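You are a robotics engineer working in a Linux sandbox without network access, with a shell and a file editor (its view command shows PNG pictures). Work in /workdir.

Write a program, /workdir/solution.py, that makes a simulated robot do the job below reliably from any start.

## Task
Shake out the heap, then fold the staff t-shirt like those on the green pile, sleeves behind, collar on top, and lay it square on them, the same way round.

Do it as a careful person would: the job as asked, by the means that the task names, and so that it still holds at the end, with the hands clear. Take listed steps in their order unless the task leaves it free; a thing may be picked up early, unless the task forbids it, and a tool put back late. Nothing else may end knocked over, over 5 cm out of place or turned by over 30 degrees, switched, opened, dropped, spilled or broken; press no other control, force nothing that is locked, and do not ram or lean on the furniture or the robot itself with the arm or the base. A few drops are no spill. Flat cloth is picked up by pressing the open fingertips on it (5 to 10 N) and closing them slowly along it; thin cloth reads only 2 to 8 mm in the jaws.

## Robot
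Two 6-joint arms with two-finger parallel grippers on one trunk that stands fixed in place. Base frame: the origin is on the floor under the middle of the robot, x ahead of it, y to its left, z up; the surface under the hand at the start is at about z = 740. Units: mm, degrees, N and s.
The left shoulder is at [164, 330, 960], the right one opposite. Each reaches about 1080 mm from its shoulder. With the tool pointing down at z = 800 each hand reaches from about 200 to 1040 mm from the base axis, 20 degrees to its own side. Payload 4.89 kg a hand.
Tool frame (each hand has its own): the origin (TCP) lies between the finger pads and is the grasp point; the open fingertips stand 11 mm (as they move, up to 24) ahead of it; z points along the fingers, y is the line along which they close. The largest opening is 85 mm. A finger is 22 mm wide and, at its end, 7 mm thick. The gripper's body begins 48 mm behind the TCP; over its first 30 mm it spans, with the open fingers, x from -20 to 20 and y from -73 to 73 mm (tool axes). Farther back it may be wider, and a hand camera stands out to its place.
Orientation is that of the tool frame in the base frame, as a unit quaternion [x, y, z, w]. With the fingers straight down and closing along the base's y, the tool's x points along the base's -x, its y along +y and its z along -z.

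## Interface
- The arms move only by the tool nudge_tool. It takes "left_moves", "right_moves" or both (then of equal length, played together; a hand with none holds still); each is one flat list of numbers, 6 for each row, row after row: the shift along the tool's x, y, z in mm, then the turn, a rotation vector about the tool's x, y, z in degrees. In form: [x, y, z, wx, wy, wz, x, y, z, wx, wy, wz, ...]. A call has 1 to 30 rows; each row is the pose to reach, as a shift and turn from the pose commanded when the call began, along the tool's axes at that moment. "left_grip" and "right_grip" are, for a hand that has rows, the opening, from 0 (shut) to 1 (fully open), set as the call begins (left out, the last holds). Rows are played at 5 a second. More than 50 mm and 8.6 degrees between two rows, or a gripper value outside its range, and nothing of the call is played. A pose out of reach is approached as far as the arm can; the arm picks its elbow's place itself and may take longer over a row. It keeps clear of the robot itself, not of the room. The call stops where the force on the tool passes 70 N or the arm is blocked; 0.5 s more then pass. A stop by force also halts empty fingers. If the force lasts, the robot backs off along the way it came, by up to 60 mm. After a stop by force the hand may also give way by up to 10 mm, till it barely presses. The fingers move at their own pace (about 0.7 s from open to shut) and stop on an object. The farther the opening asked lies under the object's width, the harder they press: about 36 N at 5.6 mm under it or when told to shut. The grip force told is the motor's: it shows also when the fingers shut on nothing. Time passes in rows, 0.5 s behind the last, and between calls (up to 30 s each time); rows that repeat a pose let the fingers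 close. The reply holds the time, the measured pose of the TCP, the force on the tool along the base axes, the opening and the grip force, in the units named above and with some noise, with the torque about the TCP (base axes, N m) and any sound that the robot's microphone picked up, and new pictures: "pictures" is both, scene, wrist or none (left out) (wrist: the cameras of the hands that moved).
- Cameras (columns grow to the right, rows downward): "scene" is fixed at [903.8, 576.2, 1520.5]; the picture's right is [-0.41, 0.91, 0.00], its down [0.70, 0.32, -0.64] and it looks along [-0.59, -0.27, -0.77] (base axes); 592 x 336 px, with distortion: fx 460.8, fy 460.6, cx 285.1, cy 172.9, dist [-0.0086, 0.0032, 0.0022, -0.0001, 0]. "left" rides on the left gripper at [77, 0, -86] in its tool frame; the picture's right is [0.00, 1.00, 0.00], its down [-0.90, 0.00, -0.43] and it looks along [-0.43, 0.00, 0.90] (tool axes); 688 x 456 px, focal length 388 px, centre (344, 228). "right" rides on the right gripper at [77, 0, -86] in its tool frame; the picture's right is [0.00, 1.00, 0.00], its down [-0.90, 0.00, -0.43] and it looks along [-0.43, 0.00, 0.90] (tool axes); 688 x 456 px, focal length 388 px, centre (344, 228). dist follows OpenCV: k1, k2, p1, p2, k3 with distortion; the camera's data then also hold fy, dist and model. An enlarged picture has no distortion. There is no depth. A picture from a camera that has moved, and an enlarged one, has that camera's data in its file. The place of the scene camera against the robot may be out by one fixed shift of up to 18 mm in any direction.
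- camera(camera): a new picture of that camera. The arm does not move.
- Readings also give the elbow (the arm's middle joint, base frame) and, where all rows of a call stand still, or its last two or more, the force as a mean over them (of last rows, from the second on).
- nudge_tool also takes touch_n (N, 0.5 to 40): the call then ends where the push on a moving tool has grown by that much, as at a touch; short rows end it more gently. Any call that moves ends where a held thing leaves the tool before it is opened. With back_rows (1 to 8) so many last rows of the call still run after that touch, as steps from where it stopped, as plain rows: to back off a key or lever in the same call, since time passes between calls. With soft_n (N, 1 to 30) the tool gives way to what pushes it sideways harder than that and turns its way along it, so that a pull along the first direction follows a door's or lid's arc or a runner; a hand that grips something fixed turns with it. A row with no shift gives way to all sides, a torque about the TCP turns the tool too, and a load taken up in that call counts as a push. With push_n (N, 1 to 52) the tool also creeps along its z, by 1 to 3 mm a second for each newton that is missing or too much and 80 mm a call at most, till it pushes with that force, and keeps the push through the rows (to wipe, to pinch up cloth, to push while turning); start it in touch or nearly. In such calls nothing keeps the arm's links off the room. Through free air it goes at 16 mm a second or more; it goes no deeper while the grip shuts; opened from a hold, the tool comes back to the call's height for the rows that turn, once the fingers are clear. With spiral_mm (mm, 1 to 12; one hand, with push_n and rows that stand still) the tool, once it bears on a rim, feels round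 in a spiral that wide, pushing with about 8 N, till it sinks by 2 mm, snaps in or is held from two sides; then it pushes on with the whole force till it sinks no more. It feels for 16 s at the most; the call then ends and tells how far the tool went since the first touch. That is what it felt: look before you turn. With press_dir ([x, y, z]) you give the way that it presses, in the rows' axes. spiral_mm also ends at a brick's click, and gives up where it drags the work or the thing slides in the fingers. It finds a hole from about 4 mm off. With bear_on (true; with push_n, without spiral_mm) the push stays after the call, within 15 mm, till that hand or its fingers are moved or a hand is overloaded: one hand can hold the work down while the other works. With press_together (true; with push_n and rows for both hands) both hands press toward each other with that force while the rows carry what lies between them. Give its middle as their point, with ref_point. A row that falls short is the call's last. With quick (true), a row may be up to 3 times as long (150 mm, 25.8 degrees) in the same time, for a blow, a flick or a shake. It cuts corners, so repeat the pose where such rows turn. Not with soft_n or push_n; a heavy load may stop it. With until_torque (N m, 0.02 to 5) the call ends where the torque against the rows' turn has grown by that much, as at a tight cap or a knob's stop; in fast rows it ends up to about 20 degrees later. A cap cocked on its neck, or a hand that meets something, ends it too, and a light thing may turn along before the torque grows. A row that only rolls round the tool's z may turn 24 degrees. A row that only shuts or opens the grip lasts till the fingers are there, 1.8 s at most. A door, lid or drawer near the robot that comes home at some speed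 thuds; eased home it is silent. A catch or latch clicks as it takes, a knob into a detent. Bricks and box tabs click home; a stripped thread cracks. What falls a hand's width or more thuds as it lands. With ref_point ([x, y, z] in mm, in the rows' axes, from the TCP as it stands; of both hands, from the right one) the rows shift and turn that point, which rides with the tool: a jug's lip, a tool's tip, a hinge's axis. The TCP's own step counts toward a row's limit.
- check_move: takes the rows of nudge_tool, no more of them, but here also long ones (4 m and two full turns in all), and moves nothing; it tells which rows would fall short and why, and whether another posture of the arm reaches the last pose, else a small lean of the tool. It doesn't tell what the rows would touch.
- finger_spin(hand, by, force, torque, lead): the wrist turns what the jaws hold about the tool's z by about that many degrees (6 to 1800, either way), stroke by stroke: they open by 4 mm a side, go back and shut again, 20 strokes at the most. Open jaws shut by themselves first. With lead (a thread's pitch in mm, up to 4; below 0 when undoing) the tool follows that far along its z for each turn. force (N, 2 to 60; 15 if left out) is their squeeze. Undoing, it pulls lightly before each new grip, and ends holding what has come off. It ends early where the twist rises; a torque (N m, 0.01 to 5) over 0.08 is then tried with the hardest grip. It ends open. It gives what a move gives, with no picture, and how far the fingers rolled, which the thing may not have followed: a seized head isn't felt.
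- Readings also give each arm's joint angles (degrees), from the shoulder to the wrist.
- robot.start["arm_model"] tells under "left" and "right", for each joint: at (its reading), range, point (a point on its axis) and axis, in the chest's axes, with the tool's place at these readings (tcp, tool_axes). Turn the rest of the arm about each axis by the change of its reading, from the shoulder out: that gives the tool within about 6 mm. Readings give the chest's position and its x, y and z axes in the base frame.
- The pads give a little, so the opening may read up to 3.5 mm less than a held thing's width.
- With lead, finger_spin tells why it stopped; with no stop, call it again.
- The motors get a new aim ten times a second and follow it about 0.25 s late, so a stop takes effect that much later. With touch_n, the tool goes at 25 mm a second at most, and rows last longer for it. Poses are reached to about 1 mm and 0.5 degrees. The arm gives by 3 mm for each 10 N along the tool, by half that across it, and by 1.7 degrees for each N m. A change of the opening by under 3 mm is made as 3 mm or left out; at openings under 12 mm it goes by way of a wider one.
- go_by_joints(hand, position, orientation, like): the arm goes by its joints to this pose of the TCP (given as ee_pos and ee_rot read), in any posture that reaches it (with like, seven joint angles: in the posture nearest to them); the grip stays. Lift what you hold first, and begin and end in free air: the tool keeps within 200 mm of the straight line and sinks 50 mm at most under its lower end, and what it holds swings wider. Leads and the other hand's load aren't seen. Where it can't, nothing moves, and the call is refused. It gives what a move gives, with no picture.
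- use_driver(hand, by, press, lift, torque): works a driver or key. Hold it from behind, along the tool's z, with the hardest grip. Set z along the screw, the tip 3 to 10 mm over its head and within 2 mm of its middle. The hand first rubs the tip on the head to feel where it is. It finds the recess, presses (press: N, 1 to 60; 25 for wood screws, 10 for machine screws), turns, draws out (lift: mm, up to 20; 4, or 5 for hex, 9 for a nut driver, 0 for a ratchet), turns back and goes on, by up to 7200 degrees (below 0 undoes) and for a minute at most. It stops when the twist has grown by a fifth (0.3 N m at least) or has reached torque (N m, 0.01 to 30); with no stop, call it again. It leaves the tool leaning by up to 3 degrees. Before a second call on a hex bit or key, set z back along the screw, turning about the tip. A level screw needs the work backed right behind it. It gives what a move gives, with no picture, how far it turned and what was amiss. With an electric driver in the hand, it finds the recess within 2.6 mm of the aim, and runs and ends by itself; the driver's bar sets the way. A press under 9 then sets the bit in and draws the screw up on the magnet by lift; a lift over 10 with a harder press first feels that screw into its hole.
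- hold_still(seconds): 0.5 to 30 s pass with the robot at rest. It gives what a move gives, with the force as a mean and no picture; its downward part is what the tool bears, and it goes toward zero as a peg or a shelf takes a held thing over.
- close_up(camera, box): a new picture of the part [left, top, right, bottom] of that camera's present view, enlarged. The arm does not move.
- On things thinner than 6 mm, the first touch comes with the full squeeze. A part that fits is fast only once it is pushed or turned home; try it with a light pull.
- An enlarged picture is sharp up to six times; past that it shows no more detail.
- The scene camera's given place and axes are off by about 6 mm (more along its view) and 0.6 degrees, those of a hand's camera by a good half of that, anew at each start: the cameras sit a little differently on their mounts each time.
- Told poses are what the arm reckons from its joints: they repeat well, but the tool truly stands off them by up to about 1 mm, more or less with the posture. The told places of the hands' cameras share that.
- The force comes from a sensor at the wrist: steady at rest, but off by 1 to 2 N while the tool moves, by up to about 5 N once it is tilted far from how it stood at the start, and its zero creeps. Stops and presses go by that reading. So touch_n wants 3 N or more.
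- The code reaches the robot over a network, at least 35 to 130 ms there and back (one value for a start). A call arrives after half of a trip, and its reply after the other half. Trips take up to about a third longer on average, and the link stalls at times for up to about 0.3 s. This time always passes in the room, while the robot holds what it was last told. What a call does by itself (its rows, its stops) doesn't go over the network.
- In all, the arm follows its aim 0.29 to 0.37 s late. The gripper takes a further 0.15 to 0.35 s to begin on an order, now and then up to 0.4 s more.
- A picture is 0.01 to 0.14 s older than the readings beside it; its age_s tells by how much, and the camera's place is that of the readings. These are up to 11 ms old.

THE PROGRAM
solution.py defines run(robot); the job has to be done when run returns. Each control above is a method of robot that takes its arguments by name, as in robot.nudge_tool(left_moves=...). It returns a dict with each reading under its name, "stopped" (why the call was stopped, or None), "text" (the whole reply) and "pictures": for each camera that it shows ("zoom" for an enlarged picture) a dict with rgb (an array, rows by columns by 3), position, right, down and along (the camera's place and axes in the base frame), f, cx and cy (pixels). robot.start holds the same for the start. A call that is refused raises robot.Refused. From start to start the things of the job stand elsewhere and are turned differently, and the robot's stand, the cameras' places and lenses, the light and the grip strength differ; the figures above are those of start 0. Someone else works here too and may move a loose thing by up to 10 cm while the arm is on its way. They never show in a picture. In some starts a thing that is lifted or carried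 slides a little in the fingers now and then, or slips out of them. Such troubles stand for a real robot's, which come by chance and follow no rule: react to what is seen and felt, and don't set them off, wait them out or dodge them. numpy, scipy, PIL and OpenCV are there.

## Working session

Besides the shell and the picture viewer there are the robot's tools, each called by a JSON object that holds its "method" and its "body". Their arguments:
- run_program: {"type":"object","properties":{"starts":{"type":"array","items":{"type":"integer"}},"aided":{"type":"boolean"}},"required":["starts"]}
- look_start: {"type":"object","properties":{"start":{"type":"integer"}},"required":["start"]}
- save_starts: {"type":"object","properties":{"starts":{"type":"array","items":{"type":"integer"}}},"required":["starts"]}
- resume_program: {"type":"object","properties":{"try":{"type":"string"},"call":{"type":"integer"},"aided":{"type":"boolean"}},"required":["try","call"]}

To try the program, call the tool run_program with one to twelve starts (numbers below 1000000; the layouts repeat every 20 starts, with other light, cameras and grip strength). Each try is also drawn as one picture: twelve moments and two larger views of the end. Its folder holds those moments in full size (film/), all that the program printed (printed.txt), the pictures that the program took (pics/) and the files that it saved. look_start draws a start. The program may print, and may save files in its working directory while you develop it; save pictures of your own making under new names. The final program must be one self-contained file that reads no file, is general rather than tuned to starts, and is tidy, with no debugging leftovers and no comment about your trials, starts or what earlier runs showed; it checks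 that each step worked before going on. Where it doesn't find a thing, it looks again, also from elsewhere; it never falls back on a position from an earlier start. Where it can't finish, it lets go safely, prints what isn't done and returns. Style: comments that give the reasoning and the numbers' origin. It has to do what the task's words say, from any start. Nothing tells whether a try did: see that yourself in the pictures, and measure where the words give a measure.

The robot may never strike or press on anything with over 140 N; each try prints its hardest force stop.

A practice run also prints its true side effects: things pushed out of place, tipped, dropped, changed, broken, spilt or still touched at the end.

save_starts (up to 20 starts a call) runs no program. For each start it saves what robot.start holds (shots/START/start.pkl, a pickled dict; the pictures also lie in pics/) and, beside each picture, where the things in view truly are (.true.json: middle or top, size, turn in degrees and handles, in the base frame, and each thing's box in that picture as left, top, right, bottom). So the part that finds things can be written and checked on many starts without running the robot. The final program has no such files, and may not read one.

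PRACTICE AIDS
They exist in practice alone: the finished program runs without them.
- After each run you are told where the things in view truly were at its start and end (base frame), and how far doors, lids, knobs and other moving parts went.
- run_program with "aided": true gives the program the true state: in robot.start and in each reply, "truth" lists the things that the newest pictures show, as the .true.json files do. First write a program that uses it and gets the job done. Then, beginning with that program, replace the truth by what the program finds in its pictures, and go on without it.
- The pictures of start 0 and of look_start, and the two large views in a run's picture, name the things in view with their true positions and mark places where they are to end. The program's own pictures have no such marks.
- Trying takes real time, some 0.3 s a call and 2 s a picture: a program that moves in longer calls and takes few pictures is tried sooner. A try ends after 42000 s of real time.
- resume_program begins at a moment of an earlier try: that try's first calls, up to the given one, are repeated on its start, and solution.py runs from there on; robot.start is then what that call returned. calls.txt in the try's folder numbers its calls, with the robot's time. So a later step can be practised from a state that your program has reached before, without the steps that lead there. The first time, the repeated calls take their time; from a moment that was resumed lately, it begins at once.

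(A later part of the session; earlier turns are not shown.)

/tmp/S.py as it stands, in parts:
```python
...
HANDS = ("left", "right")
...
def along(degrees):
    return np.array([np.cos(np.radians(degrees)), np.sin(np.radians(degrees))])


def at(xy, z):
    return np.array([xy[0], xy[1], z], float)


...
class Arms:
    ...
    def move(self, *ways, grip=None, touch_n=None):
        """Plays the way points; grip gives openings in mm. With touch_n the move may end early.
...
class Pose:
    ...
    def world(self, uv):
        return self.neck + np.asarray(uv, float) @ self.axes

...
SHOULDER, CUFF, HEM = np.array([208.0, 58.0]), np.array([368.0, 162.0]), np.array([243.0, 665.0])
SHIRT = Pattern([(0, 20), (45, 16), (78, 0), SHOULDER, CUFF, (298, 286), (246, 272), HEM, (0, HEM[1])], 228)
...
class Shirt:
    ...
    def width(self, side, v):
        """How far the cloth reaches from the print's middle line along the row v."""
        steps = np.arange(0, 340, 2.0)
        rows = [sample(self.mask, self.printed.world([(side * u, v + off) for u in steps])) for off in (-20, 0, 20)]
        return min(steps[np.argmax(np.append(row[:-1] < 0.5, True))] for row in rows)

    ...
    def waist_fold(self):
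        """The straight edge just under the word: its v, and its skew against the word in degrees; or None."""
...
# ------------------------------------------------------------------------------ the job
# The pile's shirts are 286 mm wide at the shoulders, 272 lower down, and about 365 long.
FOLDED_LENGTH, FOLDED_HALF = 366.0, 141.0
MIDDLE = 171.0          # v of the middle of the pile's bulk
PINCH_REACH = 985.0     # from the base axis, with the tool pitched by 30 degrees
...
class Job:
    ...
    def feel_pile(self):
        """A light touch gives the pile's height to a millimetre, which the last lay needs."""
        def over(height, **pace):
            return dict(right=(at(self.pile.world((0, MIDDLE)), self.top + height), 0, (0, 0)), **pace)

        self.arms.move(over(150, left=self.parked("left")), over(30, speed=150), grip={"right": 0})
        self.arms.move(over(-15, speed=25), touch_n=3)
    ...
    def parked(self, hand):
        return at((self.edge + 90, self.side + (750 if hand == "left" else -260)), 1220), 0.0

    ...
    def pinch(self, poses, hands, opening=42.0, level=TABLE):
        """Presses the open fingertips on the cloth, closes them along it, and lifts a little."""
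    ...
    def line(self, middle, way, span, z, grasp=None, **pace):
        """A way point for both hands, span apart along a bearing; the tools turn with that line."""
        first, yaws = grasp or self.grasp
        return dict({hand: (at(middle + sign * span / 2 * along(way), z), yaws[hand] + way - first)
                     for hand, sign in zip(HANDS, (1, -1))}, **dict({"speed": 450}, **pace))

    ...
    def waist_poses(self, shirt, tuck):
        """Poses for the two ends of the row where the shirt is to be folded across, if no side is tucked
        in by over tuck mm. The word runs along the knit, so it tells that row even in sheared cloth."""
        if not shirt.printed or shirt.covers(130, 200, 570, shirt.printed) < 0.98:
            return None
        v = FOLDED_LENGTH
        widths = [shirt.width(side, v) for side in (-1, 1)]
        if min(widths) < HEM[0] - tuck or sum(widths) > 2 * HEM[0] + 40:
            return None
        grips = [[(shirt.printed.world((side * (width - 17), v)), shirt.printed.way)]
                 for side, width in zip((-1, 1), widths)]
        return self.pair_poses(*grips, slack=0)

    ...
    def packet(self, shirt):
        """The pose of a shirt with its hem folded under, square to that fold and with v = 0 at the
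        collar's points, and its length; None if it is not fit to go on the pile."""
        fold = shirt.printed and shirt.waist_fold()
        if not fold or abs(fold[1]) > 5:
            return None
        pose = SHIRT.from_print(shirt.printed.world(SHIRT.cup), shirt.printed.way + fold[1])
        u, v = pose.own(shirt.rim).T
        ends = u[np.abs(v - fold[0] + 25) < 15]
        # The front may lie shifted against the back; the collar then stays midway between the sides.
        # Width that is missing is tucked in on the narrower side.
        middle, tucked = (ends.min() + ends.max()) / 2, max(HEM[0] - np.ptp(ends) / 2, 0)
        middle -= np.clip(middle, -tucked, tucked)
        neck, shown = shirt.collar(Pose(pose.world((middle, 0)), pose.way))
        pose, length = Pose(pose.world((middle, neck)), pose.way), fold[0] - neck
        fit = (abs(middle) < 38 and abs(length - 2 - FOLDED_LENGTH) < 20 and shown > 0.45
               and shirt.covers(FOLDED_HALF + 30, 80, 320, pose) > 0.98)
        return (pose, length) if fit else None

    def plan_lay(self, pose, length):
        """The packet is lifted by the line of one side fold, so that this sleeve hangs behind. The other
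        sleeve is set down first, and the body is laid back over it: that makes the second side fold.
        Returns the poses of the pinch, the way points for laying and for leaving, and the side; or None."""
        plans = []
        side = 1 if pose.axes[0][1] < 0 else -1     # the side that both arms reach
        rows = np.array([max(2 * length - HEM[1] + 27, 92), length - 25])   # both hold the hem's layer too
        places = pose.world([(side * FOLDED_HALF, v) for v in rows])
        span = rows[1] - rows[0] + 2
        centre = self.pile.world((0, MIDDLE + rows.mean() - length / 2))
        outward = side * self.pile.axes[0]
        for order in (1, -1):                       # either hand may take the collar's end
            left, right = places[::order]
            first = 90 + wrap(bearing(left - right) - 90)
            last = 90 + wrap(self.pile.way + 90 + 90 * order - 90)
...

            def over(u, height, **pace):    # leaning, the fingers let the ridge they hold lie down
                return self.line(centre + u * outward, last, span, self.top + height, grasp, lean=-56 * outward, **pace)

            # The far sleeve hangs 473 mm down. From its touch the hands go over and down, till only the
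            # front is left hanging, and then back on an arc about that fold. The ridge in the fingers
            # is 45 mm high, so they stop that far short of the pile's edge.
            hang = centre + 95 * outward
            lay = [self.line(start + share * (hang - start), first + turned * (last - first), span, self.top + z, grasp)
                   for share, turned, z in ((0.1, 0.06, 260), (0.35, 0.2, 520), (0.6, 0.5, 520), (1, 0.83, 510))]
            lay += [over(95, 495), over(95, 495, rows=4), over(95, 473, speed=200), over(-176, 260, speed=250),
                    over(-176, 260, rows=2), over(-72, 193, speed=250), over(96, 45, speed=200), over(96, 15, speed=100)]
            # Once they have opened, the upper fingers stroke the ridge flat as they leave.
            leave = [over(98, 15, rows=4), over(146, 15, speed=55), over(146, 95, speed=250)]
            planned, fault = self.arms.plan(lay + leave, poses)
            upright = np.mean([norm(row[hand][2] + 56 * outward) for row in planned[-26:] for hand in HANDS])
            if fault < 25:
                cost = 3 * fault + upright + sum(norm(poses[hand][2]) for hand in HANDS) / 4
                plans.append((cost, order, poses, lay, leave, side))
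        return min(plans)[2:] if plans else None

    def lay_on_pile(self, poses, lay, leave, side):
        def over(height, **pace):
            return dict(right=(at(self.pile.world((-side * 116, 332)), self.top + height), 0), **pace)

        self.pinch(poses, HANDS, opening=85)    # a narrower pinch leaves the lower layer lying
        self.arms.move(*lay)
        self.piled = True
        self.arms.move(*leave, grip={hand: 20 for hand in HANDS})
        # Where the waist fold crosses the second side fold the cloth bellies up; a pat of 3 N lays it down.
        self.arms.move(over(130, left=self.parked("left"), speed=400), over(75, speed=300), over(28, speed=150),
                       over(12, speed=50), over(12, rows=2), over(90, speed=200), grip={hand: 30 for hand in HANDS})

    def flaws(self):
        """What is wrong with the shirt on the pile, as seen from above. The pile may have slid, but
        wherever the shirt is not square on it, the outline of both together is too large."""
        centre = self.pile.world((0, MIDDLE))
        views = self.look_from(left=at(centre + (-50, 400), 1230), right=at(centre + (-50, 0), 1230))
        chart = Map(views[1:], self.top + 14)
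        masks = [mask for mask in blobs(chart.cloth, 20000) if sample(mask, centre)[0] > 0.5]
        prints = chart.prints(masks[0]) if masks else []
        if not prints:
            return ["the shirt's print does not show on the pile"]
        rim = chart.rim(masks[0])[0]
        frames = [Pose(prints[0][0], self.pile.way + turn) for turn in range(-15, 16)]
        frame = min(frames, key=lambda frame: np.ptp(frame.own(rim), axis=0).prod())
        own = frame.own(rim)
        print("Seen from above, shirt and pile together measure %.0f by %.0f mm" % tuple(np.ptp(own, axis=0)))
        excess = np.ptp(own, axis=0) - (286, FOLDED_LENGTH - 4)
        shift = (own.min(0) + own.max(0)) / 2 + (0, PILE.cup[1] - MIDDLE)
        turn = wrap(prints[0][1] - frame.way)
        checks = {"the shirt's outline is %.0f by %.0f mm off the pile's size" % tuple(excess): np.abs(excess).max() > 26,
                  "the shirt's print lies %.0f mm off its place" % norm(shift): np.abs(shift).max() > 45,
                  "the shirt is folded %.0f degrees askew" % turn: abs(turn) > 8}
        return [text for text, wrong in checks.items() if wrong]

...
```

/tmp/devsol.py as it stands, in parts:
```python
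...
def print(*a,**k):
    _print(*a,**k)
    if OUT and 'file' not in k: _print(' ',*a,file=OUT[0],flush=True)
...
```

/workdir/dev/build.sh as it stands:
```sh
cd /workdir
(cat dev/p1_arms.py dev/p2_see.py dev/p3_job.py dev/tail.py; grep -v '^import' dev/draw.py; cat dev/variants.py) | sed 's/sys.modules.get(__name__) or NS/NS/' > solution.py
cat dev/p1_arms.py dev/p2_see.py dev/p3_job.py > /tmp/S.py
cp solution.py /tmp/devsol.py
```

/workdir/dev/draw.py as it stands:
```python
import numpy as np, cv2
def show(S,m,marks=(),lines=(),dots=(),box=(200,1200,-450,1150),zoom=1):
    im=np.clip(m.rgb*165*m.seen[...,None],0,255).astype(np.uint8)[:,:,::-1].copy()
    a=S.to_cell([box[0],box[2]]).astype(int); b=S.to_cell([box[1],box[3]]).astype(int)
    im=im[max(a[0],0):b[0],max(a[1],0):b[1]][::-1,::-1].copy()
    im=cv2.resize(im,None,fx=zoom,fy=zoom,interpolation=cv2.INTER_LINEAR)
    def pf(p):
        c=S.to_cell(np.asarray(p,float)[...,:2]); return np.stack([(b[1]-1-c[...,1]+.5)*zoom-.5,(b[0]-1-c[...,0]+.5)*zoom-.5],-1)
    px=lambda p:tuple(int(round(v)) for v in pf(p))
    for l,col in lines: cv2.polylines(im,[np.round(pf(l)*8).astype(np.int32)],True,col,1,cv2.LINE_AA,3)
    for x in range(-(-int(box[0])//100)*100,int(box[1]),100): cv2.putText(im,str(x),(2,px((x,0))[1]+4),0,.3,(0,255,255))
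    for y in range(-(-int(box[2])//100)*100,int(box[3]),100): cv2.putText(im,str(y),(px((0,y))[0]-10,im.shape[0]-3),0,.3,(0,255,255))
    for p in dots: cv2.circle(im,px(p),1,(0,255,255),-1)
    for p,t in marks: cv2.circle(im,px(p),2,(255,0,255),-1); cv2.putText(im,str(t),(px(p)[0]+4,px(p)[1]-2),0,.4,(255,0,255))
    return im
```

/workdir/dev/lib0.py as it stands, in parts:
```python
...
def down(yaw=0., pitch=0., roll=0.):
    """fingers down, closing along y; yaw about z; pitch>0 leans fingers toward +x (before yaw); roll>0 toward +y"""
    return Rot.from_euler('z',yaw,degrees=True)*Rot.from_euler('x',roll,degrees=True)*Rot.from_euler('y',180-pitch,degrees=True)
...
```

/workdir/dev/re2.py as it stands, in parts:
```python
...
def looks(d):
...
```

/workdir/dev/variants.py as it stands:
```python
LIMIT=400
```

View /tmp/m26.png

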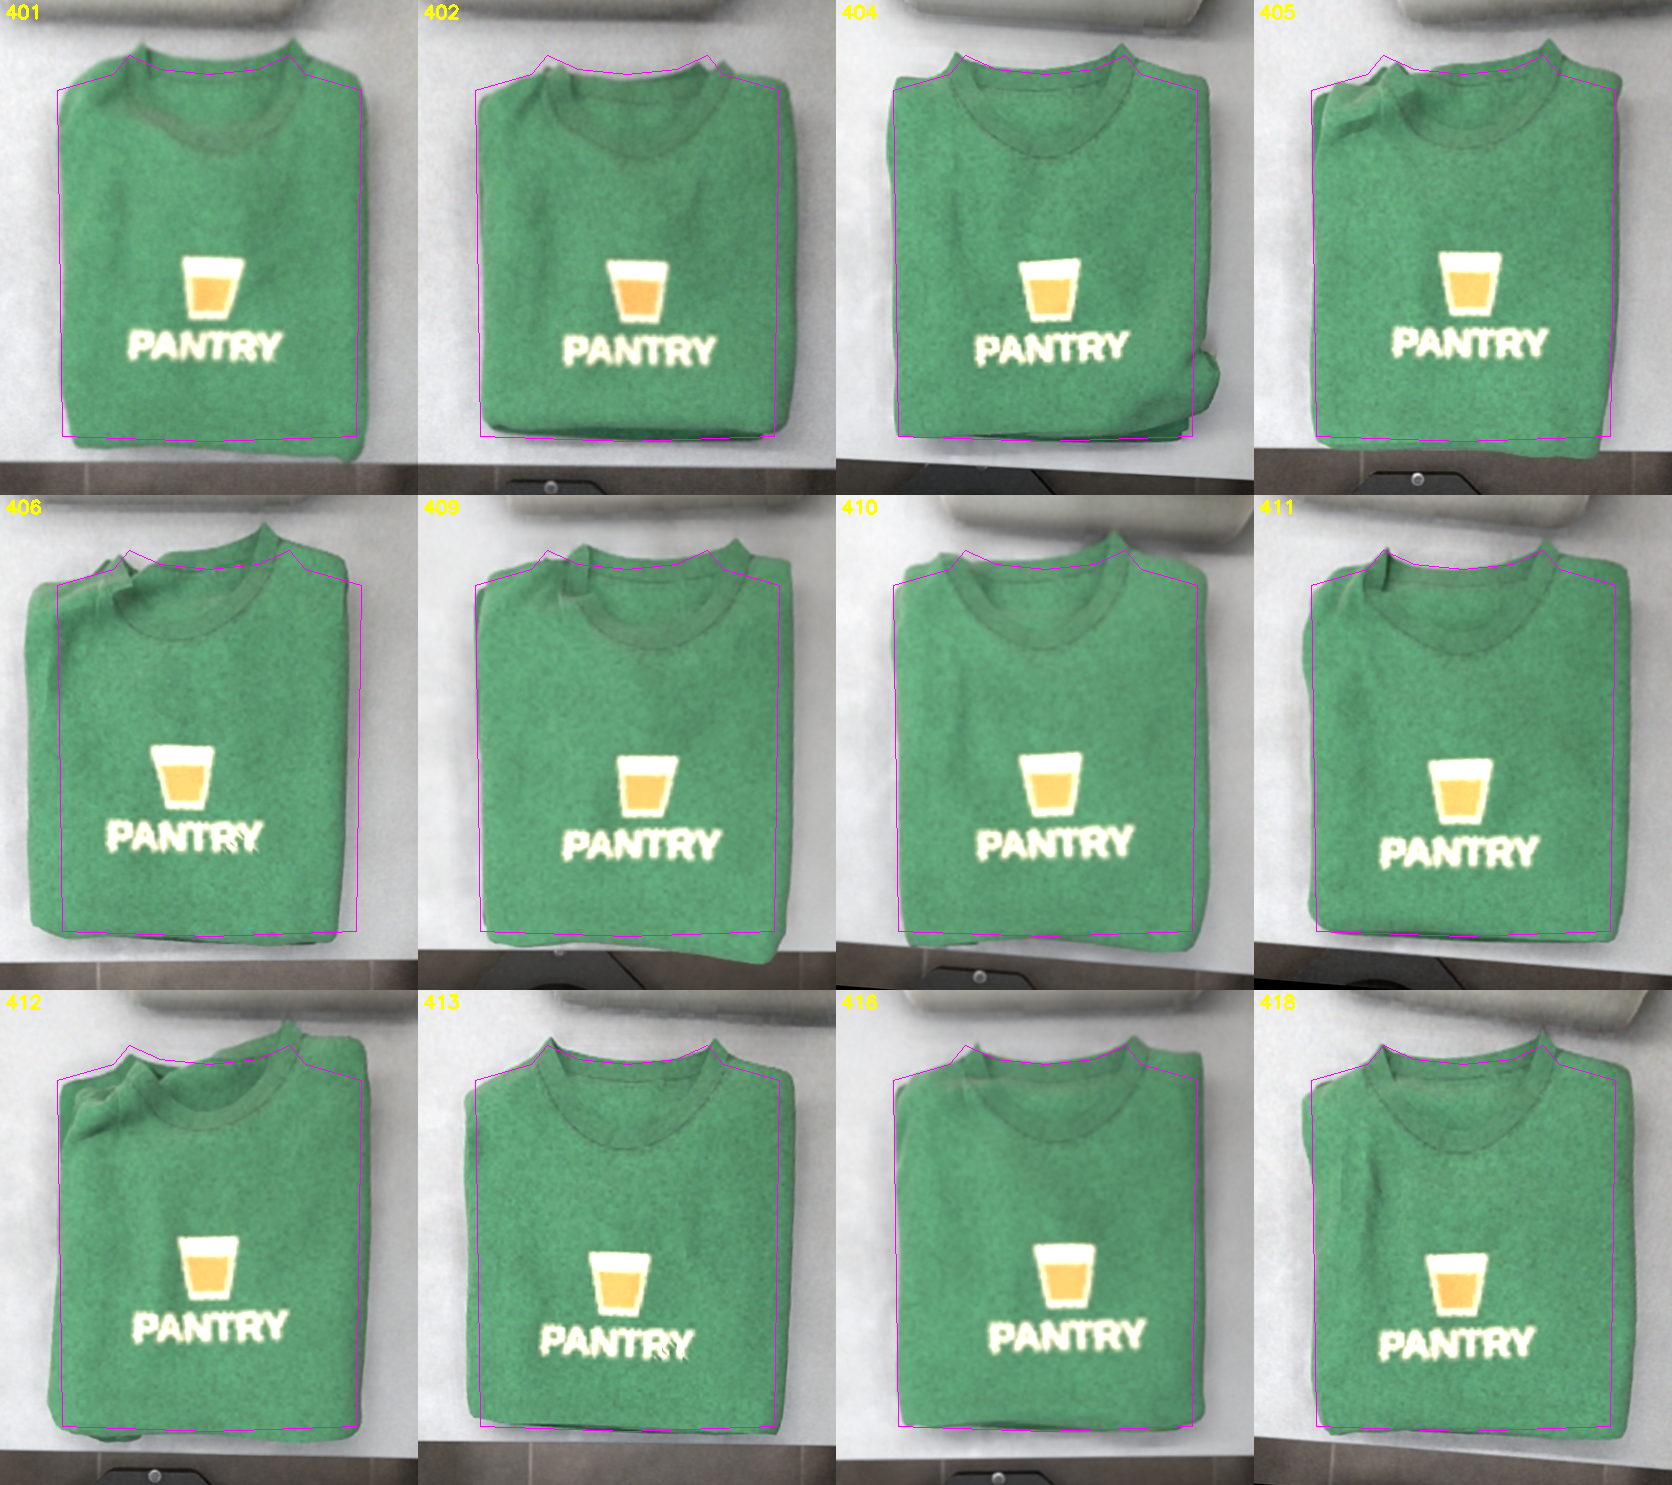

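```bash
cd /workdir; cp dev/final_b4.py solution.py; cat dev/layplan.py; cat dev/re2.py; cat dev/mkst.py
```

```text
from re2 import *
for s in sys.argv[2:]:
    d='/workdir/runs/%s_start%s'%(sys.argv[1],s)
    for t,j,x in looks(d):
        if t=='look': sh=x; pile=j.pile
    j.pile=pile; j.set_solids()
    j.arms.now={'left':(S.at((j.edge+110,j.side+90),1240),0,np.array([-8.,0])),'right':(S.at((j.edge+110,j.side-150),1240),0,np.array([-8.,0]))}
    poses,lay,leave,side=j.plan_lay(*j.packet(sh)); rows,f=j.arms.plan(lay+leave,poses)
    print(s,'fault',round(f),'rows',len(rows),'tub',j.tub.round())
    for k in (-26,-20,-16,-13,-11,-7,-4,-3,-2,-1):
        r=rows[k]; print('   ',k,*[f"{h[0]}: uv{pile.own(r[h][0][:2]).round()} z{r[h][0][2]-j.top:.0f} yaw{r[h][1]:.0f} lean{r[h][2].round()}" for h in S.HANDS])
"""rebuild the looks of a clean run from its pics/"""
import sys,glob,json,os,re,pickle,numpy as np,cv2
sys.path[:0]=['/tmp','/workdir/dev']
import S
from draw import show
class R: start=pickle.load(open('/workdir/shots/0/start.pkl','rb'))
def pics(d):
    out=[]
    for f in sorted(glob.glob(d+'/pics/*.png')):
        n,cam=os.path.basename(f)[:-4].split('_')
        if int(n): out.append((int(n),cam,f))
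    return out
def pic(f): return dict(json.load(open(f[:-4]+'.json')),rgb=cv2.imread(f)[:,:,::-1])
def surveyed(d):
    P=pics(d); j=S.Job(R); it=iter(P); j.arms.move=lambda *a,**k:None; j.arms.take_readings=lambda *a:None
    def picture(cam):
        n,c,f=next(it); assert c==cam,(n,c,cam); j.n=n; return pic(f)
    j.arms.picture=picture; j.feel_pile=lambda:None; j.survey(); j.top=778.; return j,[p for p in P if p[0]>j.n]
def looks(d):
    j,P=surveyed(d); i=0
    while i<len(P):
        cams=[p[1] for p in P[i:i+4]]
        if cams==['left','right','left','left']:
            it=iter(P[i:]); j.arms.picture=lambda cam:(setattr(j,'n',(p:=next(it))[0]),pic(p[2]))[1]
            sh,bare=j.look(); yield 'look',j,sh; i=[p[0] for p in P].index(j.n)+1
        elif cams[:2]==['left','right']:
            j.n=P[i+1][0]; yield 'final',j,S.View(pic(P[i+1][2]),j.turns['right']); i+=2
        else:
            j.n=P[i][0]; yield 'tail',j,S.View(pic(P[i][2]),j.turns['right']); i+=1
from re2 import *
for s in sys.argv[2:]:
    d='/workdir/runs/%s_start%s'%(sys.argv[1],s)
    for t,j,x in looks(d):
        if t=='look': sh=x; pile=j.pile; n=j.n; tub=j.tub
    j.pile=pile; p,L=j.packet(sh)
    pickle.dump(dict(edge=j.edge,top=778.,pile=(pile.neck,pile.way),turns=j.turns,tub=tub,packet=(p.neck,p.way,L)),open(f'/workdir/dev/st{s}.pkl','wb')); print(s,'call',n,'length',round(L))
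```

```bash
cd /workdir/dev; cat > /tmp/tab.py <<'E'
import sys; sys.path.insert(0,'/workdir/dev')
from re2 import *
for d in sorted(glob.glob('/workdir/runs/%s_start*'%sys.argv[1])):
    L=[(j.n,x,j) for t,j,x in looks(d) if t=='look']
    steps=re.findall(r's: (\w+)',open(d+'/printed.txt').read())
    a,b=L[-2][1],L[-1][1]; j=L[-1][2]; p=j.packet(b); f=b.waist_fold()
    own=a.printed.own(a.rim); mid=own[np.abs(own[:,0])<120]
    print(d[-3:],steps[-4:-2],'way %.0f'%a.printed.way,'cup x-edge %.0f'%(a.printed.world(S.SHIRT.cup)[0]-j.edge),'collar v %.0f hem v %.0f'%(mid[:,1].min(),mid[:,1].max()),'widths',[a.width(s,366) for s in (-1,1)],'| fold %.0f skew %.1f'%f,'L %.0f'%p[1],'neck x-edge %.0f'%(p[0].neck[0]-j.edge))
E
timeout 550 python /tmp/tab.py 026
```

```text
401 ['shake_out', 'lay_by_side'] way -91 cup x-edge 206 collar v 5 hem v 608 widths [np.float64(212.0), np.float64(206.0)] | fold 374 skew 0.7 L 370 neck x-edge 27
402 ['lay_by_side', 'lay_by_hem'] way 1 cup x-edge 137 collar v 634 hem v 659 widths [np.float64(194.0), np.float64(248.0)] | fold 353 skew 1.9 L 349 neck x-edge 43
404 ['lay_by_side', 'lay_by_hem'] way 3 cup x-edge 127 collar v 656 hem v 671 widths [np.float64(226.0), np.float64(234.0)] | fold 360 skew -0.3 L 370 neck x-edge 26
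405 ['shake_out', 'lay_by_side'] way -90 cup x-edge 280 collar v 2 hem v 634 widths [np.float64(244.0), np.float64(222.0)] | fold 371 skew 1.2 L 381 neck x-edge 13
406 ['lay_by_side', 'lay_by_hem'] way 9 cup x-edge 111 collar v 596 hem v 619 widths [np.float64(222.0), np.float64(242.0)] | fold 371 skew -0.4 L 376 neck x-edge -24
409 ['shake_out', 'lay_by_side'] way -85 cup x-edge 223 collar v 20 hem v 660 widths [np.float64(208.0), np.float64(236.0)] | fold 373 skew -2.2 L 379 neck x-edge 24
410 ['shake_out', 'lay_by_side'] way -88 cup x-edge 275 collar v 1 hem v 603 widths [np.float64(240.0), np.float64(226.0)] | fold 367 skew 0.4 L 375 neck x-edge 14
411 ['lay_by_side', 'lay_by_hem'] way 9 cup x-edge 121 collar v 663 hem v 679 widths [np.float64(234.0), np.float64(230.0)] | fold 351 skew -1.1 L 357 neck x-edge 32
412 ['shake_out', 'lay_by_side'] way -90 cup x-edge 297 collar v -3 hem v 616 widths [np.float64(242.0), np.float64(234.0)] | fold 373 skew 1.0 L 383 neck x-edge 8
413 ['lay_by_side', 'lay_by_hem'] way 1 cup x-edge 28 collar v 206 hem v 677 widths [np.float64(230.0), np.float64(242.0)] | fold 358 skew -0.0 L 363 neck x-edge -41
416 ['lay_by_side', 'lay_by_hem'] way 8 cup x-edge 144 collar v 617 hem v 670 widths [np.float64(216.0), np.float64(234.0)] | fold 358 skew 0.0 L 364 neck x-edge 32
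418 ['lay_by_side', 'lay_by_hem'] way 2 cup x-edge 95 collar v 649 hem v 656 widths [np.float64(240.0), np.float64(228.0)] | fold 360 skew -0.9 L 368 neck x-edge 22
```

```bash
cd /workdir; python - <<'E'
p='dev/p3_job.py'; s=open(p).read()
def rep(a,b):
    global s
    assert s.count(a)==1,a
    s=s.replace(a,b)
rep('''# The pile's shirts are 286 mm wide at the shoulders, 272 lower down, and about 365 long.
FOLDED_LENGTH, FOLDED_HALF = 366.0, 141.0
''','''# The pile's shirts are 286 mm wide at the shoulders, 272 lower down, and 360 long.
FOLDED_LENGTH, FOLDED_HALF = 360.0, 141.0
''')
rep('''        v = FOLDED_LENGTH
''','''        # The knit lies stretched by 5 percent along the way it was last drawn, which is x.
        v = FOLDED_LENGTH - 13 + 18 * abs(along(shirt.printed.way)[0])
''')
rep('''        fit = (abs(middle) < 38 and abs(length - 2 - FOLDED_LENGTH) < 20 and shown > 0.45
''','''        fit = (abs(middle) < 38 and abs(length - 4 - FOLDED_LENGTH) < 16 and shown > 0.45
''')
rep('''max(2 * length - HEM[1] + 27, 92)''','''max(2 * length - HEM[1] + 27, 84)''')
rep('''            lay = [self.line(start + share * (hang - start), first + turned * (last - first), span, self.top + z, grasp)
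                   for share, turned, z in ((0.1, 0.06, 260), (0.35, 0.2, 520), (0.6, 0.5, 520), (1, 0.83, 510))]
            lay += [over(95, 495), over(95, 495, rows=4), over(95, 473, speed=200), over(-176, 260, speed=250),
                    over(-176, 260, rows=2), over(-72, 193, speed=250), over(96, 45, speed=200), over(96, 15, speed=100)]
            # Once they have opened, the upper fingers stroke the ridge flat as they leave.
            leave = [over(98, 15, rows=4), over(146, 15, speed=55), over(146, 95, speed=250)]
''','''            lay = [self.line(start + share * (hang - start), first + turned * (last - first), span, self.top + z,
                             grasp, speed=300, rows=5)
                   for share, turned, z in ((0.1, 0.06, 260), (0.35, 0.2, 520), (0.6, 0.5, 520), (1, 0.83, 510))]
            lay += [over(95, 495, rows=5), over(95, 495, rows=12),      # the swing dies down
                    over(95, 473, speed=200), over(-174, 260, speed=250), over(-174, 260, rows=2),
                    over(-70, 193, speed=250), over(97, 45, speed=200), over(97, 15, speed=100)]
            # Once they have opened, the upper fingers stroke the ridge flat as they leave; the lower
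            # ones rise a little, so as not to drag the pile along.
            leave = [over(99, 15, rows=4), over(146, 20, speed=55), over(146, 95, speed=250)]
''')
rep('''        def over(height, **pace):
            return dict(right=(at(self.pile.world((-side * 116, 332)), self.top + height), 0), **pace)

        self.pinch(poses, HANDS, opening=85) ''','''        def over(u, v, height, **pace):
            return dict(right=(at(self.pile.world((-side * u, v)), self.top + height), 0), **pace)

        self.pinch(poses, HANDS, opening=85) ''')
rep('''        # Where the waist fold crosses the second side fold the cloth bellies up; a pat of 3 N lays it down.
        self.arms.move(over(130, left=self.parked("left"), speed=400), over(75, speed=300), over(28, speed=150),
                       over(12, speed=50), over(12, rows=2), over(90, speed=200), grip={hand: 30 for hand in HANDS})
''','''        # Where the waist fold crosses the second side fold the cloth bellies up; pats of 3 N lay it down.
        pats = [over(u, v, height, speed=speed, rows=2) for u, v in ((116, 332), (125, 275))
                for height, speed in ((70, 300), (28, 150), (12, 50), (12, 50), (70, 200))]
        self.arms.move(over(116, 332, 130, left=self.parked("left"), speed=400), *pats, grip={hand: 30 for hand in HANDS})
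''')
rep('''        excess = np.ptp(own, axis=0) - (286, FOLDED_LENGTH - 4)
''','''        excess = np.ptp(own, axis=0) - (288, FOLDED_LENGTH + 1)
''')
rep('''np.abs(excess).max() > 26,''','''np.abs(excess).max() > 23,''')
open(p,'w').write(s)
E
sh dev/build.sh; cp /tmp/S.py solution.py; cat dev/world.py | head -80; nproc
```

```text
"""geometric stand-in: renders a pattern folded along the held line; checks reach, joint 6, gap"""
import pickle, numpy as np, sys, os, json, glob, cv2, importlib.util, time
from scipy.spatial.transform import Rotation as Rot
sys.path[:0]=['/workdir/dev','/tmp']
import S
from core import gap, extension, heading, wrap, HANDS
X0={0:370,1:420,2:370,3:370,4:320,5:370,6:470,7:270,8:370,9:320,10:370,11:320,12:370,13:470,14:370,15:270,16:370,17:370,18:420,19:320}
TUB={0:17,1:66,2:63,4:17,5:-61,6:44,7:11,9:-6,12:-50,14:-91,15:24,18:9}
GREEN=(62,128,86)
def texture(poly,cupv,front):
    im=np.zeros((800,800,4),np.uint8); cv2.fillPoly(im,[np.round(poly+[400,50]).astype(np.int32)],GREEN+(255,))
    if front:
        c=int(cupv+50); cv2.rectangle(im,(373,c-33),(427,c+24),(240,235,220,255),-1); cv2.rectangle(im,(384,c-15),(416,c+15),(230,170,100,255),-1)
        for u in range(330,470,12): cv2.rectangle(im,(u,c+37),(u+7,c+63),(240,235,220,255),-1)
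    return im
TEX={f:texture(S.SHIRT.corners,228,f) for f in (0,1)}; PTEX=texture(S.PILE.corners,229,1)
class World:
    class Refused(Exception): pass
    def __init__(s,start,seed=0):
        s.rng=np.random.default_rng(seed*100+start)
        s.start=pickle.load(open(f'/workdir/shots/{start}/start.pkl','rb')); s.r=dict(s.start); s.r['stopped']=None; s.r['text']=''
        T=[t for f in glob.glob(f'/workdir/shots/{start}/pics/*.true.json') for t in json.load(open(f))['things']]
        t=max([t for t in T if 'folded' in t['name']],key=lambda t:t['centre'][2]); way=t['yaw']-90
        s.pile=S.Pose(np.array(t['centre'][:2])-170*S.along(way),way); s.x0=X0[start]; s.tub=t['centre'][1]+143+TUB.get(start,30)
        c=np.array([t for t in T if 'staff' in t['name']][0]['centre'][:2])
        s.blob=(np.array([c+(100+25*(k%2))*S.along(45*k) for k in range(8)]),None); s.layers=[]; s.held={}; s.final=None
        s.err={h:(Rot.from_rotvec(s.rng.normal(0,.2,3),degrees=True),s.rng.normal(0,2,3)) for h in HANDS}; s.warn=[]; s.maxlean=0
    def tip(s,h): return np.array(s.r[h+'_ee_pos'])+Rot.from_quat(s.r[h+'_ee_rot']).apply([0,0,24])
    def material(s,p):
        if s.blob is not None:
            if s.blob[1] is not None and np.linalg.norm(p-s.blob[1][0])<70: return s.blob[1][1],s.rng.choice([-1,1])
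            return [np.array(q,float) for q in ((0,300),(100,500),(-345,165),(70,15),(225,648))][s.rng.integers(5)],1
        for A,b,cut in s.layers[::-1]:
            uv=np.linalg.solve(A,p-b)
            if cv2.pointPolygonTest(S.SHIRT.corners.astype(np.float32),tuple(map(float,uv)),True)>-8 and (uv-cut[0])@cut[1]>=-18: return uv,-np.sign(np.linalg.det(A))*-1
        return None
    def far(s,uv):
        C=[np.array(q,float) for q in ((345,165),(-345,165),(225,648),(-225,648))]; return max(C,key=lambda c:np.linalg.norm(c-uv))
    def nudge_tool(s,**k):
        r=dict(s.r); n=0; P={h:[(np.array(r[h+'_ee_pos']),Rot.from_quat(r[h+'_ee_rot']))]*30 for h in HANDS}; r['stopped']=None
        opening=[h for h in s.held if k.get(h+'_grip',0)>0]
        if len(opening)==2:
            L,R=s.tip('left'),s.tip('right'); (a,f),(b,_)=s.held['left'],s.held['right']
            if L[2]>785 and R[1]<s.pile.neck[1]+200 and L[1]<s.pile.neck[1]+200: s.final=(L,R,a,b)
            d=S.unit((L-R)[:2]); e=S.unit(a-b); nw=np.array([-d[1],d[0]]); nm=np.array([-e[1],e[0]])*f
            mid=(L+R)[:2]/2-12*nw; mm=(a+b)/2; s.layers=[]; s.blob=None
            for sg in (-1,1):
                A=np.outer(d,e)+np.outer(nw,nm*sg); s.layers.append((A,mid-A@mm,(mm,nm*sg)))
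            if s.final: s.layers=[]
        for h in opening: s.held.pop(h)
        for h in HANDS:
            if h+'_moves' not in k: continue
            M=np.reshape(k[h+'_moves'],(-1,6)); n=len(M); assert 1<=n<=30
            if k.get('touch_n') and not s.held:
                z=s.tip(h)[2]; i=[i for i,m in enumerate(M) if z-m[2]<=779]
                if i: n=i[0]+1; M=M[:n]; r['stopped']='touch'
            elif k.get('touch_n'):
                want=np.linalg.norm(s.held['left'][0]-s.held['right'][0])+8; now=np.linalg.norm(np.subtract(s.r['left_ee_pos'],s.r['right_ee_pos']))
                step=2*np.linalg.norm(M[0,:3]); n=int(np.clip((want-now)/step,1,n)); M=M[:n]; r['stopped']='touch'
            if k.get('push_n'):
                z=Rot.from_quat(r[h+'_ee_rot']).apply([0,0,1]); r[h+'_ee_pos']=list(r[h+'_ee_pos']+z*(s.tip(h)[2]-743)/-z[2]); s.r=dict(s.r,**{h+'_ee_pos':r[h+'_ee_pos']}); r['t']+=1.4
            if k.get(h+'_grip',1)==0 and h not in s.held and s.tip(h)[2]<760:
                m=s.material(s.tip(h)[:2])
                if m is not None: s.held[h]=m
                if s.tip(h)[2]>750: s.warn.append(f'HIGH {s.tip(h)}')
            p0=np.array(r[h+'_ee_pos']); R0=Rot.from_quat(r[h+'_ee_rot']); pp,RR=p0,R0; f=3 if k.get('quick') else 1
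            for i,m in enumerate(M):
                p=p0+R0.apply(m[:3]); R=R0*Rot.from_rotvec(m[3:],degrees=True); w=[]
                if np.linalg.norm(p-pp)>50*f or np.degrees((RR.inv()*R).magnitude())>8.6*f: w.append('ROW TOO LONG')
                if extension(h,p,R)>812: w.append(f'REACH {extension(h,p,R):.0f}')
                y=R.apply([0,1,0]); q6=wrap(np.degrees(np.arctan2(y[1],y[0]))-90-heading(h,p-242*R.apply([0,0,1])))
                if abs(q6)>175: w.append(f'Q6 {q6:.0f}')
                if w: s.warn.append(f'{w} {h} {np.round(p)} t{r["t"]:.0f}')
                pp,RR=p,R; P[h][i]=(p,R)
            r[h+'_ee_pos']=list(pp); r[h+'_ee_rot']=list(RR.as_quat())
            if h+'_grip' in k: r[h+'_grip_width']=3. if h in s.held else 85*k[h+'_grip']
        g=[gap(P['left'][i],P['right'][i]) for i in range(n)]
        if min(g)<22: s.warn.append(f'GAP {min(g):.0f} row {np.argmin(g)}/{n} t{r["t"]:.0f}')
        r['t']+=n/5+.6; s.r=r
        if list(s.held)==['left'] and s.tip('left')[2]<820 and s.tip('left')[1]>s.pile.neck[1]+850 and 'right_moves' in k and n>6 and 'right_grip' not in k:
2
```

```bash
cd /workdir; (timeout 560 python dev/world.py 2 0 1 2 3 4 5 6 7 8 9 > /tmp/w1.txt 2>&1 & timeout 560 python dev/world.py 2 10 11 12 13 14 15 16 17 18 19 > /tmp/w2.txt 2>&1; wait); cut -c1-220 /tmp/w1.txt /tmp/w2.txt | tail -60; cmp /tmp/S.py solution.py
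```

```text
== 0 t=140 cpu=8 ['0 s: survey', '16 s: shake_out', 'tail length 665', "FAULT 7 in lay_by_diagonal/pinch {'rreach': 7}", '49 s: lay_by_side', '69 s: lay_by_hem', '89 s: fold_hem_under', '106 s: lay_on_pile', 'Seen from a
== 1 t=176 cpu=11 ['0 s: survey', '16 s: shake_out', 'tail length 708', '50 s: shake_out', 'tail length 706', '85 s: lay_by_side', '104 s: lay_by_hem', "FAULT 15 in lay_by_hem/drag {'rtub7': 15}", "FAULT 12 in drag/relea
== 2 t=141 cpu=9 ['0 s: survey', '16 s: shake_out', 'tail length 665', '49 s: lay_by_side', '69 s: lay_by_hem', '89 s: fold_hem_under', '107 s: lay_on_pile', 'Seen from above, shirt and pile together measure 272 by 344 m
== 3 t=155 cpu=9 ['0 s: survey', '16 s: shake_out', 'tail length 524', 'tail length 708', '64 s: lay_by_side', '82 s: lay_by_hem', '103 s: fold_hem_under', '120 s: lay_on_pile', 'Seen from above, shirt and pile together 
== 4 t=142 cpu=8 ['0 s: survey', '16 s: shake_out', 'tail length 663', '49 s: lay_by_side', '69 s: lay_by_hem', '90 s: fold_hem_under', '108 s: lay_on_pile', 'Seen from above, shirt and pile together measure 271 by 342 m
== 5 t=189 cpu=11 ['0 s: survey', '16 s: shake_out', 'tail length 384', 'tail length 708', '63 s: shake_out', 'tail length 706', '97 s: lay_by_side', '117 s: lay_by_hem', '137 s: fold_hem_under', '154 s: lay_on_pile', 'S
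== 6 t=154 cpu=9 ['0 s: survey', '16 s: shake_out', 'tail length 526', 'tail length 706', '64 s: lay_by_side', '82 s: lay_by_hem', '103 s: fold_hem_under', '120 s: lay_on_pile', 'Seen from above, shirt and pile together 
== 7 t=156 cpu=9 ['0 s: survey', '16 s: shake_out', 'tail length 525', 'tail length 707', '64 s: lay_by_side', '83 s: lay_by_hem', '104 s: fold_hem_under', '121 s: lay_on_pile', 'Seen from above, shirt and pile together 
== 8 t=140 cpu=8 ['0 s: survey', '16 s: shake_out', 'tail length 710', '49 s: lay_by_side', '68 s: lay_by_hem', '88 s: fold_hem_under', '106 s: lay_on_pile', 'Seen from above, shirt and pile together measure 271 by 343 m
== 9 t=155 cpu=9 ['0 s: survey', '16 s: shake_out', 'tail length 709', '49 s: shake_out', 'tail length 704', '83 s: lay_by_side', '102 s: fold_hem_under', "FAULT 18 in fold_hem_under/pinch {'rreach': 6, 'gap': 18}", "FAU
    GAP 7 row 7/13 t102
    GAP 16 row 7/8 t105
== 10 t=140 cpu=8 ['0 s: survey', '16 s: shake_out', 'tail length 663', '49 s: lay_by_side', '68 s: lay_by_hem', '89 s: fold_hem_under', '106 s: lay_on_pile', 'Seen from above, shirt and pile together measure 271 by 341 
== 11 t=155 cpu=9 ['0 s: survey', '16 s: shake_out', 'tail length 522', 'tail length 707', '64 s: lay_by_side', '83 s: lay_by_hem', '103 s: fold_hem_under', '121 s: lay_on_pile', 'Seen from above, shirt and pile together
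== 12 t=154 cpu=10 ['0 s: survey', '16 s: shake_out', 'tail length 707', '49 s: shake_out', 'tail length 705', '82 s: lay_by_side', '102 s: fold_hem_under', "FAULT 13 in fold_hem_under/pinch {'rreach': 7, 'gap': 13}", "F
    GAP 9 row 7/13 t102
    GAP 15 row 7/8 t105
== 13 t=154 cpu=10 ['0 s: survey', '16 s: shake_out', 'tail length 524', 'tail length 709', '64 s: lay_by_side', '83 s: lay_by_hem', '103 s: fold_hem_under', '120 s: lay_on_pile', 'Seen from above, shirt and pile togethe
== 14 t=188 cpu=10 ['0 s: survey', "FAULT 29 in calibrate/look_from {'rwall2': 29}", "FAULT 10 in calibrate/look_from {'rwall2': 15}", '15 s: shake_out', 'tail length 384', 'tail length 705', '63 s: shake_out', 'tail len
== 15 t=190 cpu=10 ['0 s: survey', '16 s: shake_out', 'tail length 384', 'tail length 706', '64 s: shake_out', 'tail length 706', '98 s: lay_by_side', '117 s: lay_by_hem', '138 s: fold_hem_under', '155 s: lay_on_pile', '
    GAP 15 row 7/9 t143
== 16 t=189 cpu=10 ['0 s: survey', '16 s: shake_out', 'tail length 384', 'tail length 710', '63 s: shake_out', 'tail length 704', '98 s: lay_by_side', '117 s: lay_by_hem', '137 s: fold_hem_under', '155 s: lay_on_pile', '
== 17 t=140 cpu=8 ['0 s: survey', '16 s: shake_out', 'tail length 707', '49 s: lay_by_side', '68 s: lay_by_hem', '88 s: fold_hem_under', '106 s: lay_on_pile', 'Seen from above, shirt and pile together measure 275 by 345 
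== 18 t=177 cpu=10 ['0 s: survey', '16 s: shake_out', 'tail length 709', '50 s: shake_out', 'tail length 705', '85 s: lay_by_side', '104 s: lay_by_hem', '125 s: fold_hem_under', '142 s: lay_on_pile', 'Seen from above, sh
== 19 t=175 cpu=10 ['0 s: survey', '16 s: shake_out', 'tail length 705', '49 s: shake_out', 'tail length 705', '83 s: lay_by_side', "FAULT 7 in lay_by_side/pinch {'rreach': 7}", '103 s: lay_by_hem', '123 s: fold_hem_unde
```

```bash
cd /workdir; cat /tmp/w1.txt /tmp/w2.txt | grep -E '^== (1|9|12|14|15) ' ; grep -c 'lies folded on the pile' /tmp/w1.txt /tmp/w2.txt; grep -o 'FAULT[^"]*lay_on_pile[^"]*' /tmp/w1.txt /tmp/w2.txt
```

```text
== 1 t=176 cpu=11 ['0 s: survey', '16 s: shake_out', 'tail length 708', '50 s: shake_out', 'tail length 706', '85 s: lay_by_side', '104 s: lay_by_hem', "FAULT 15 in lay_by_hem/drag {'rtub7': 15}", "FAULT 12 in drag/release {'rtub7': 13}", '125 s: fold_hem_under', '142 s: lay_on_pile', 'Seen from above, shirt and pile together measure 274 by 345 mm', 'flaws: []', 'un[]']
== 9 t=155 cpu=9 ['0 s: survey', '16 s: shake_out', 'tail length 709', '49 s: shake_out', 'tail length 704', '83 s: lay_by_side', '102 s: fold_hem_under', "FAULT 18 in fold_hem_under/pinch {'rreach': 6, 'gap': 18}", "FAULT 11 in fold_hem_under/pinch {'gap': 11}", '120 s: lay_on_pile', 'Seen from above, shirt and pile together measure 274 by 345 mm', 'flaws: []', 'un[]']
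== 12 t=154 cpu=10 ['0 s: survey', '16 s: shake_out', 'tail length 707', '49 s: shake_out', 'tail length 705', '82 s: lay_by_side', '102 s: fold_hem_under', "FAULT 13 in fold_hem_under/pinch {'rreach': 7, 'gap': 13}", "FAULT 9 in fold_hem_under/pinch {'gap': 9}", '120 s: lay_on_pile', 'Seen from above, shirt and pile together measure 270 by 341 mm', 'flaws: []', 'un[]']
== 14 t=188 cpu=10 ['0 s: survey', "FAULT 29 in calibrate/look_from {'rwall2': 29}", "FAULT 10 in calibrate/look_from {'rwall2': 15}", '15 s: shake_out', 'tail length 384', 'tail length 705', '63 s: shake_out', 'tail length 705', '97 s: lay_by_side', '116 s: lay_by_hem', '136 s: fold_hem_under', '153 s: lay_on_pile', 'Seen from above, shirt and pile together measure 270 by 340 mm', 'flaws: []', 'un[]']
== 15 t=190 cpu=10 ['0 s: survey', '16 s: shake_out', 'tail length 384', 'tail length 706', '64 s: shake_out', 'tail length 706', '98 s: lay_by_side', '117 s: lay_by_hem', '138 s: fold_hem_under', '155 s: lay_on_pile', 'Seen from above, shirt and pile together measure 272 by 343 mm', 'flaws: []', 'un[]']
/tmp/w1.txt:0
/tmp/w2.txt:0
```

```bash
cd /workdir; for p in p1_arms p2_see p3_job; do cp dev/$p.py dev/${p}_b5.py; done; cp /tmp/S.py dev/final_b5.py; cmp dev/final_b5.py solution.py; awk 'length>125' solution.py | wc -l
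```

```text
0
```

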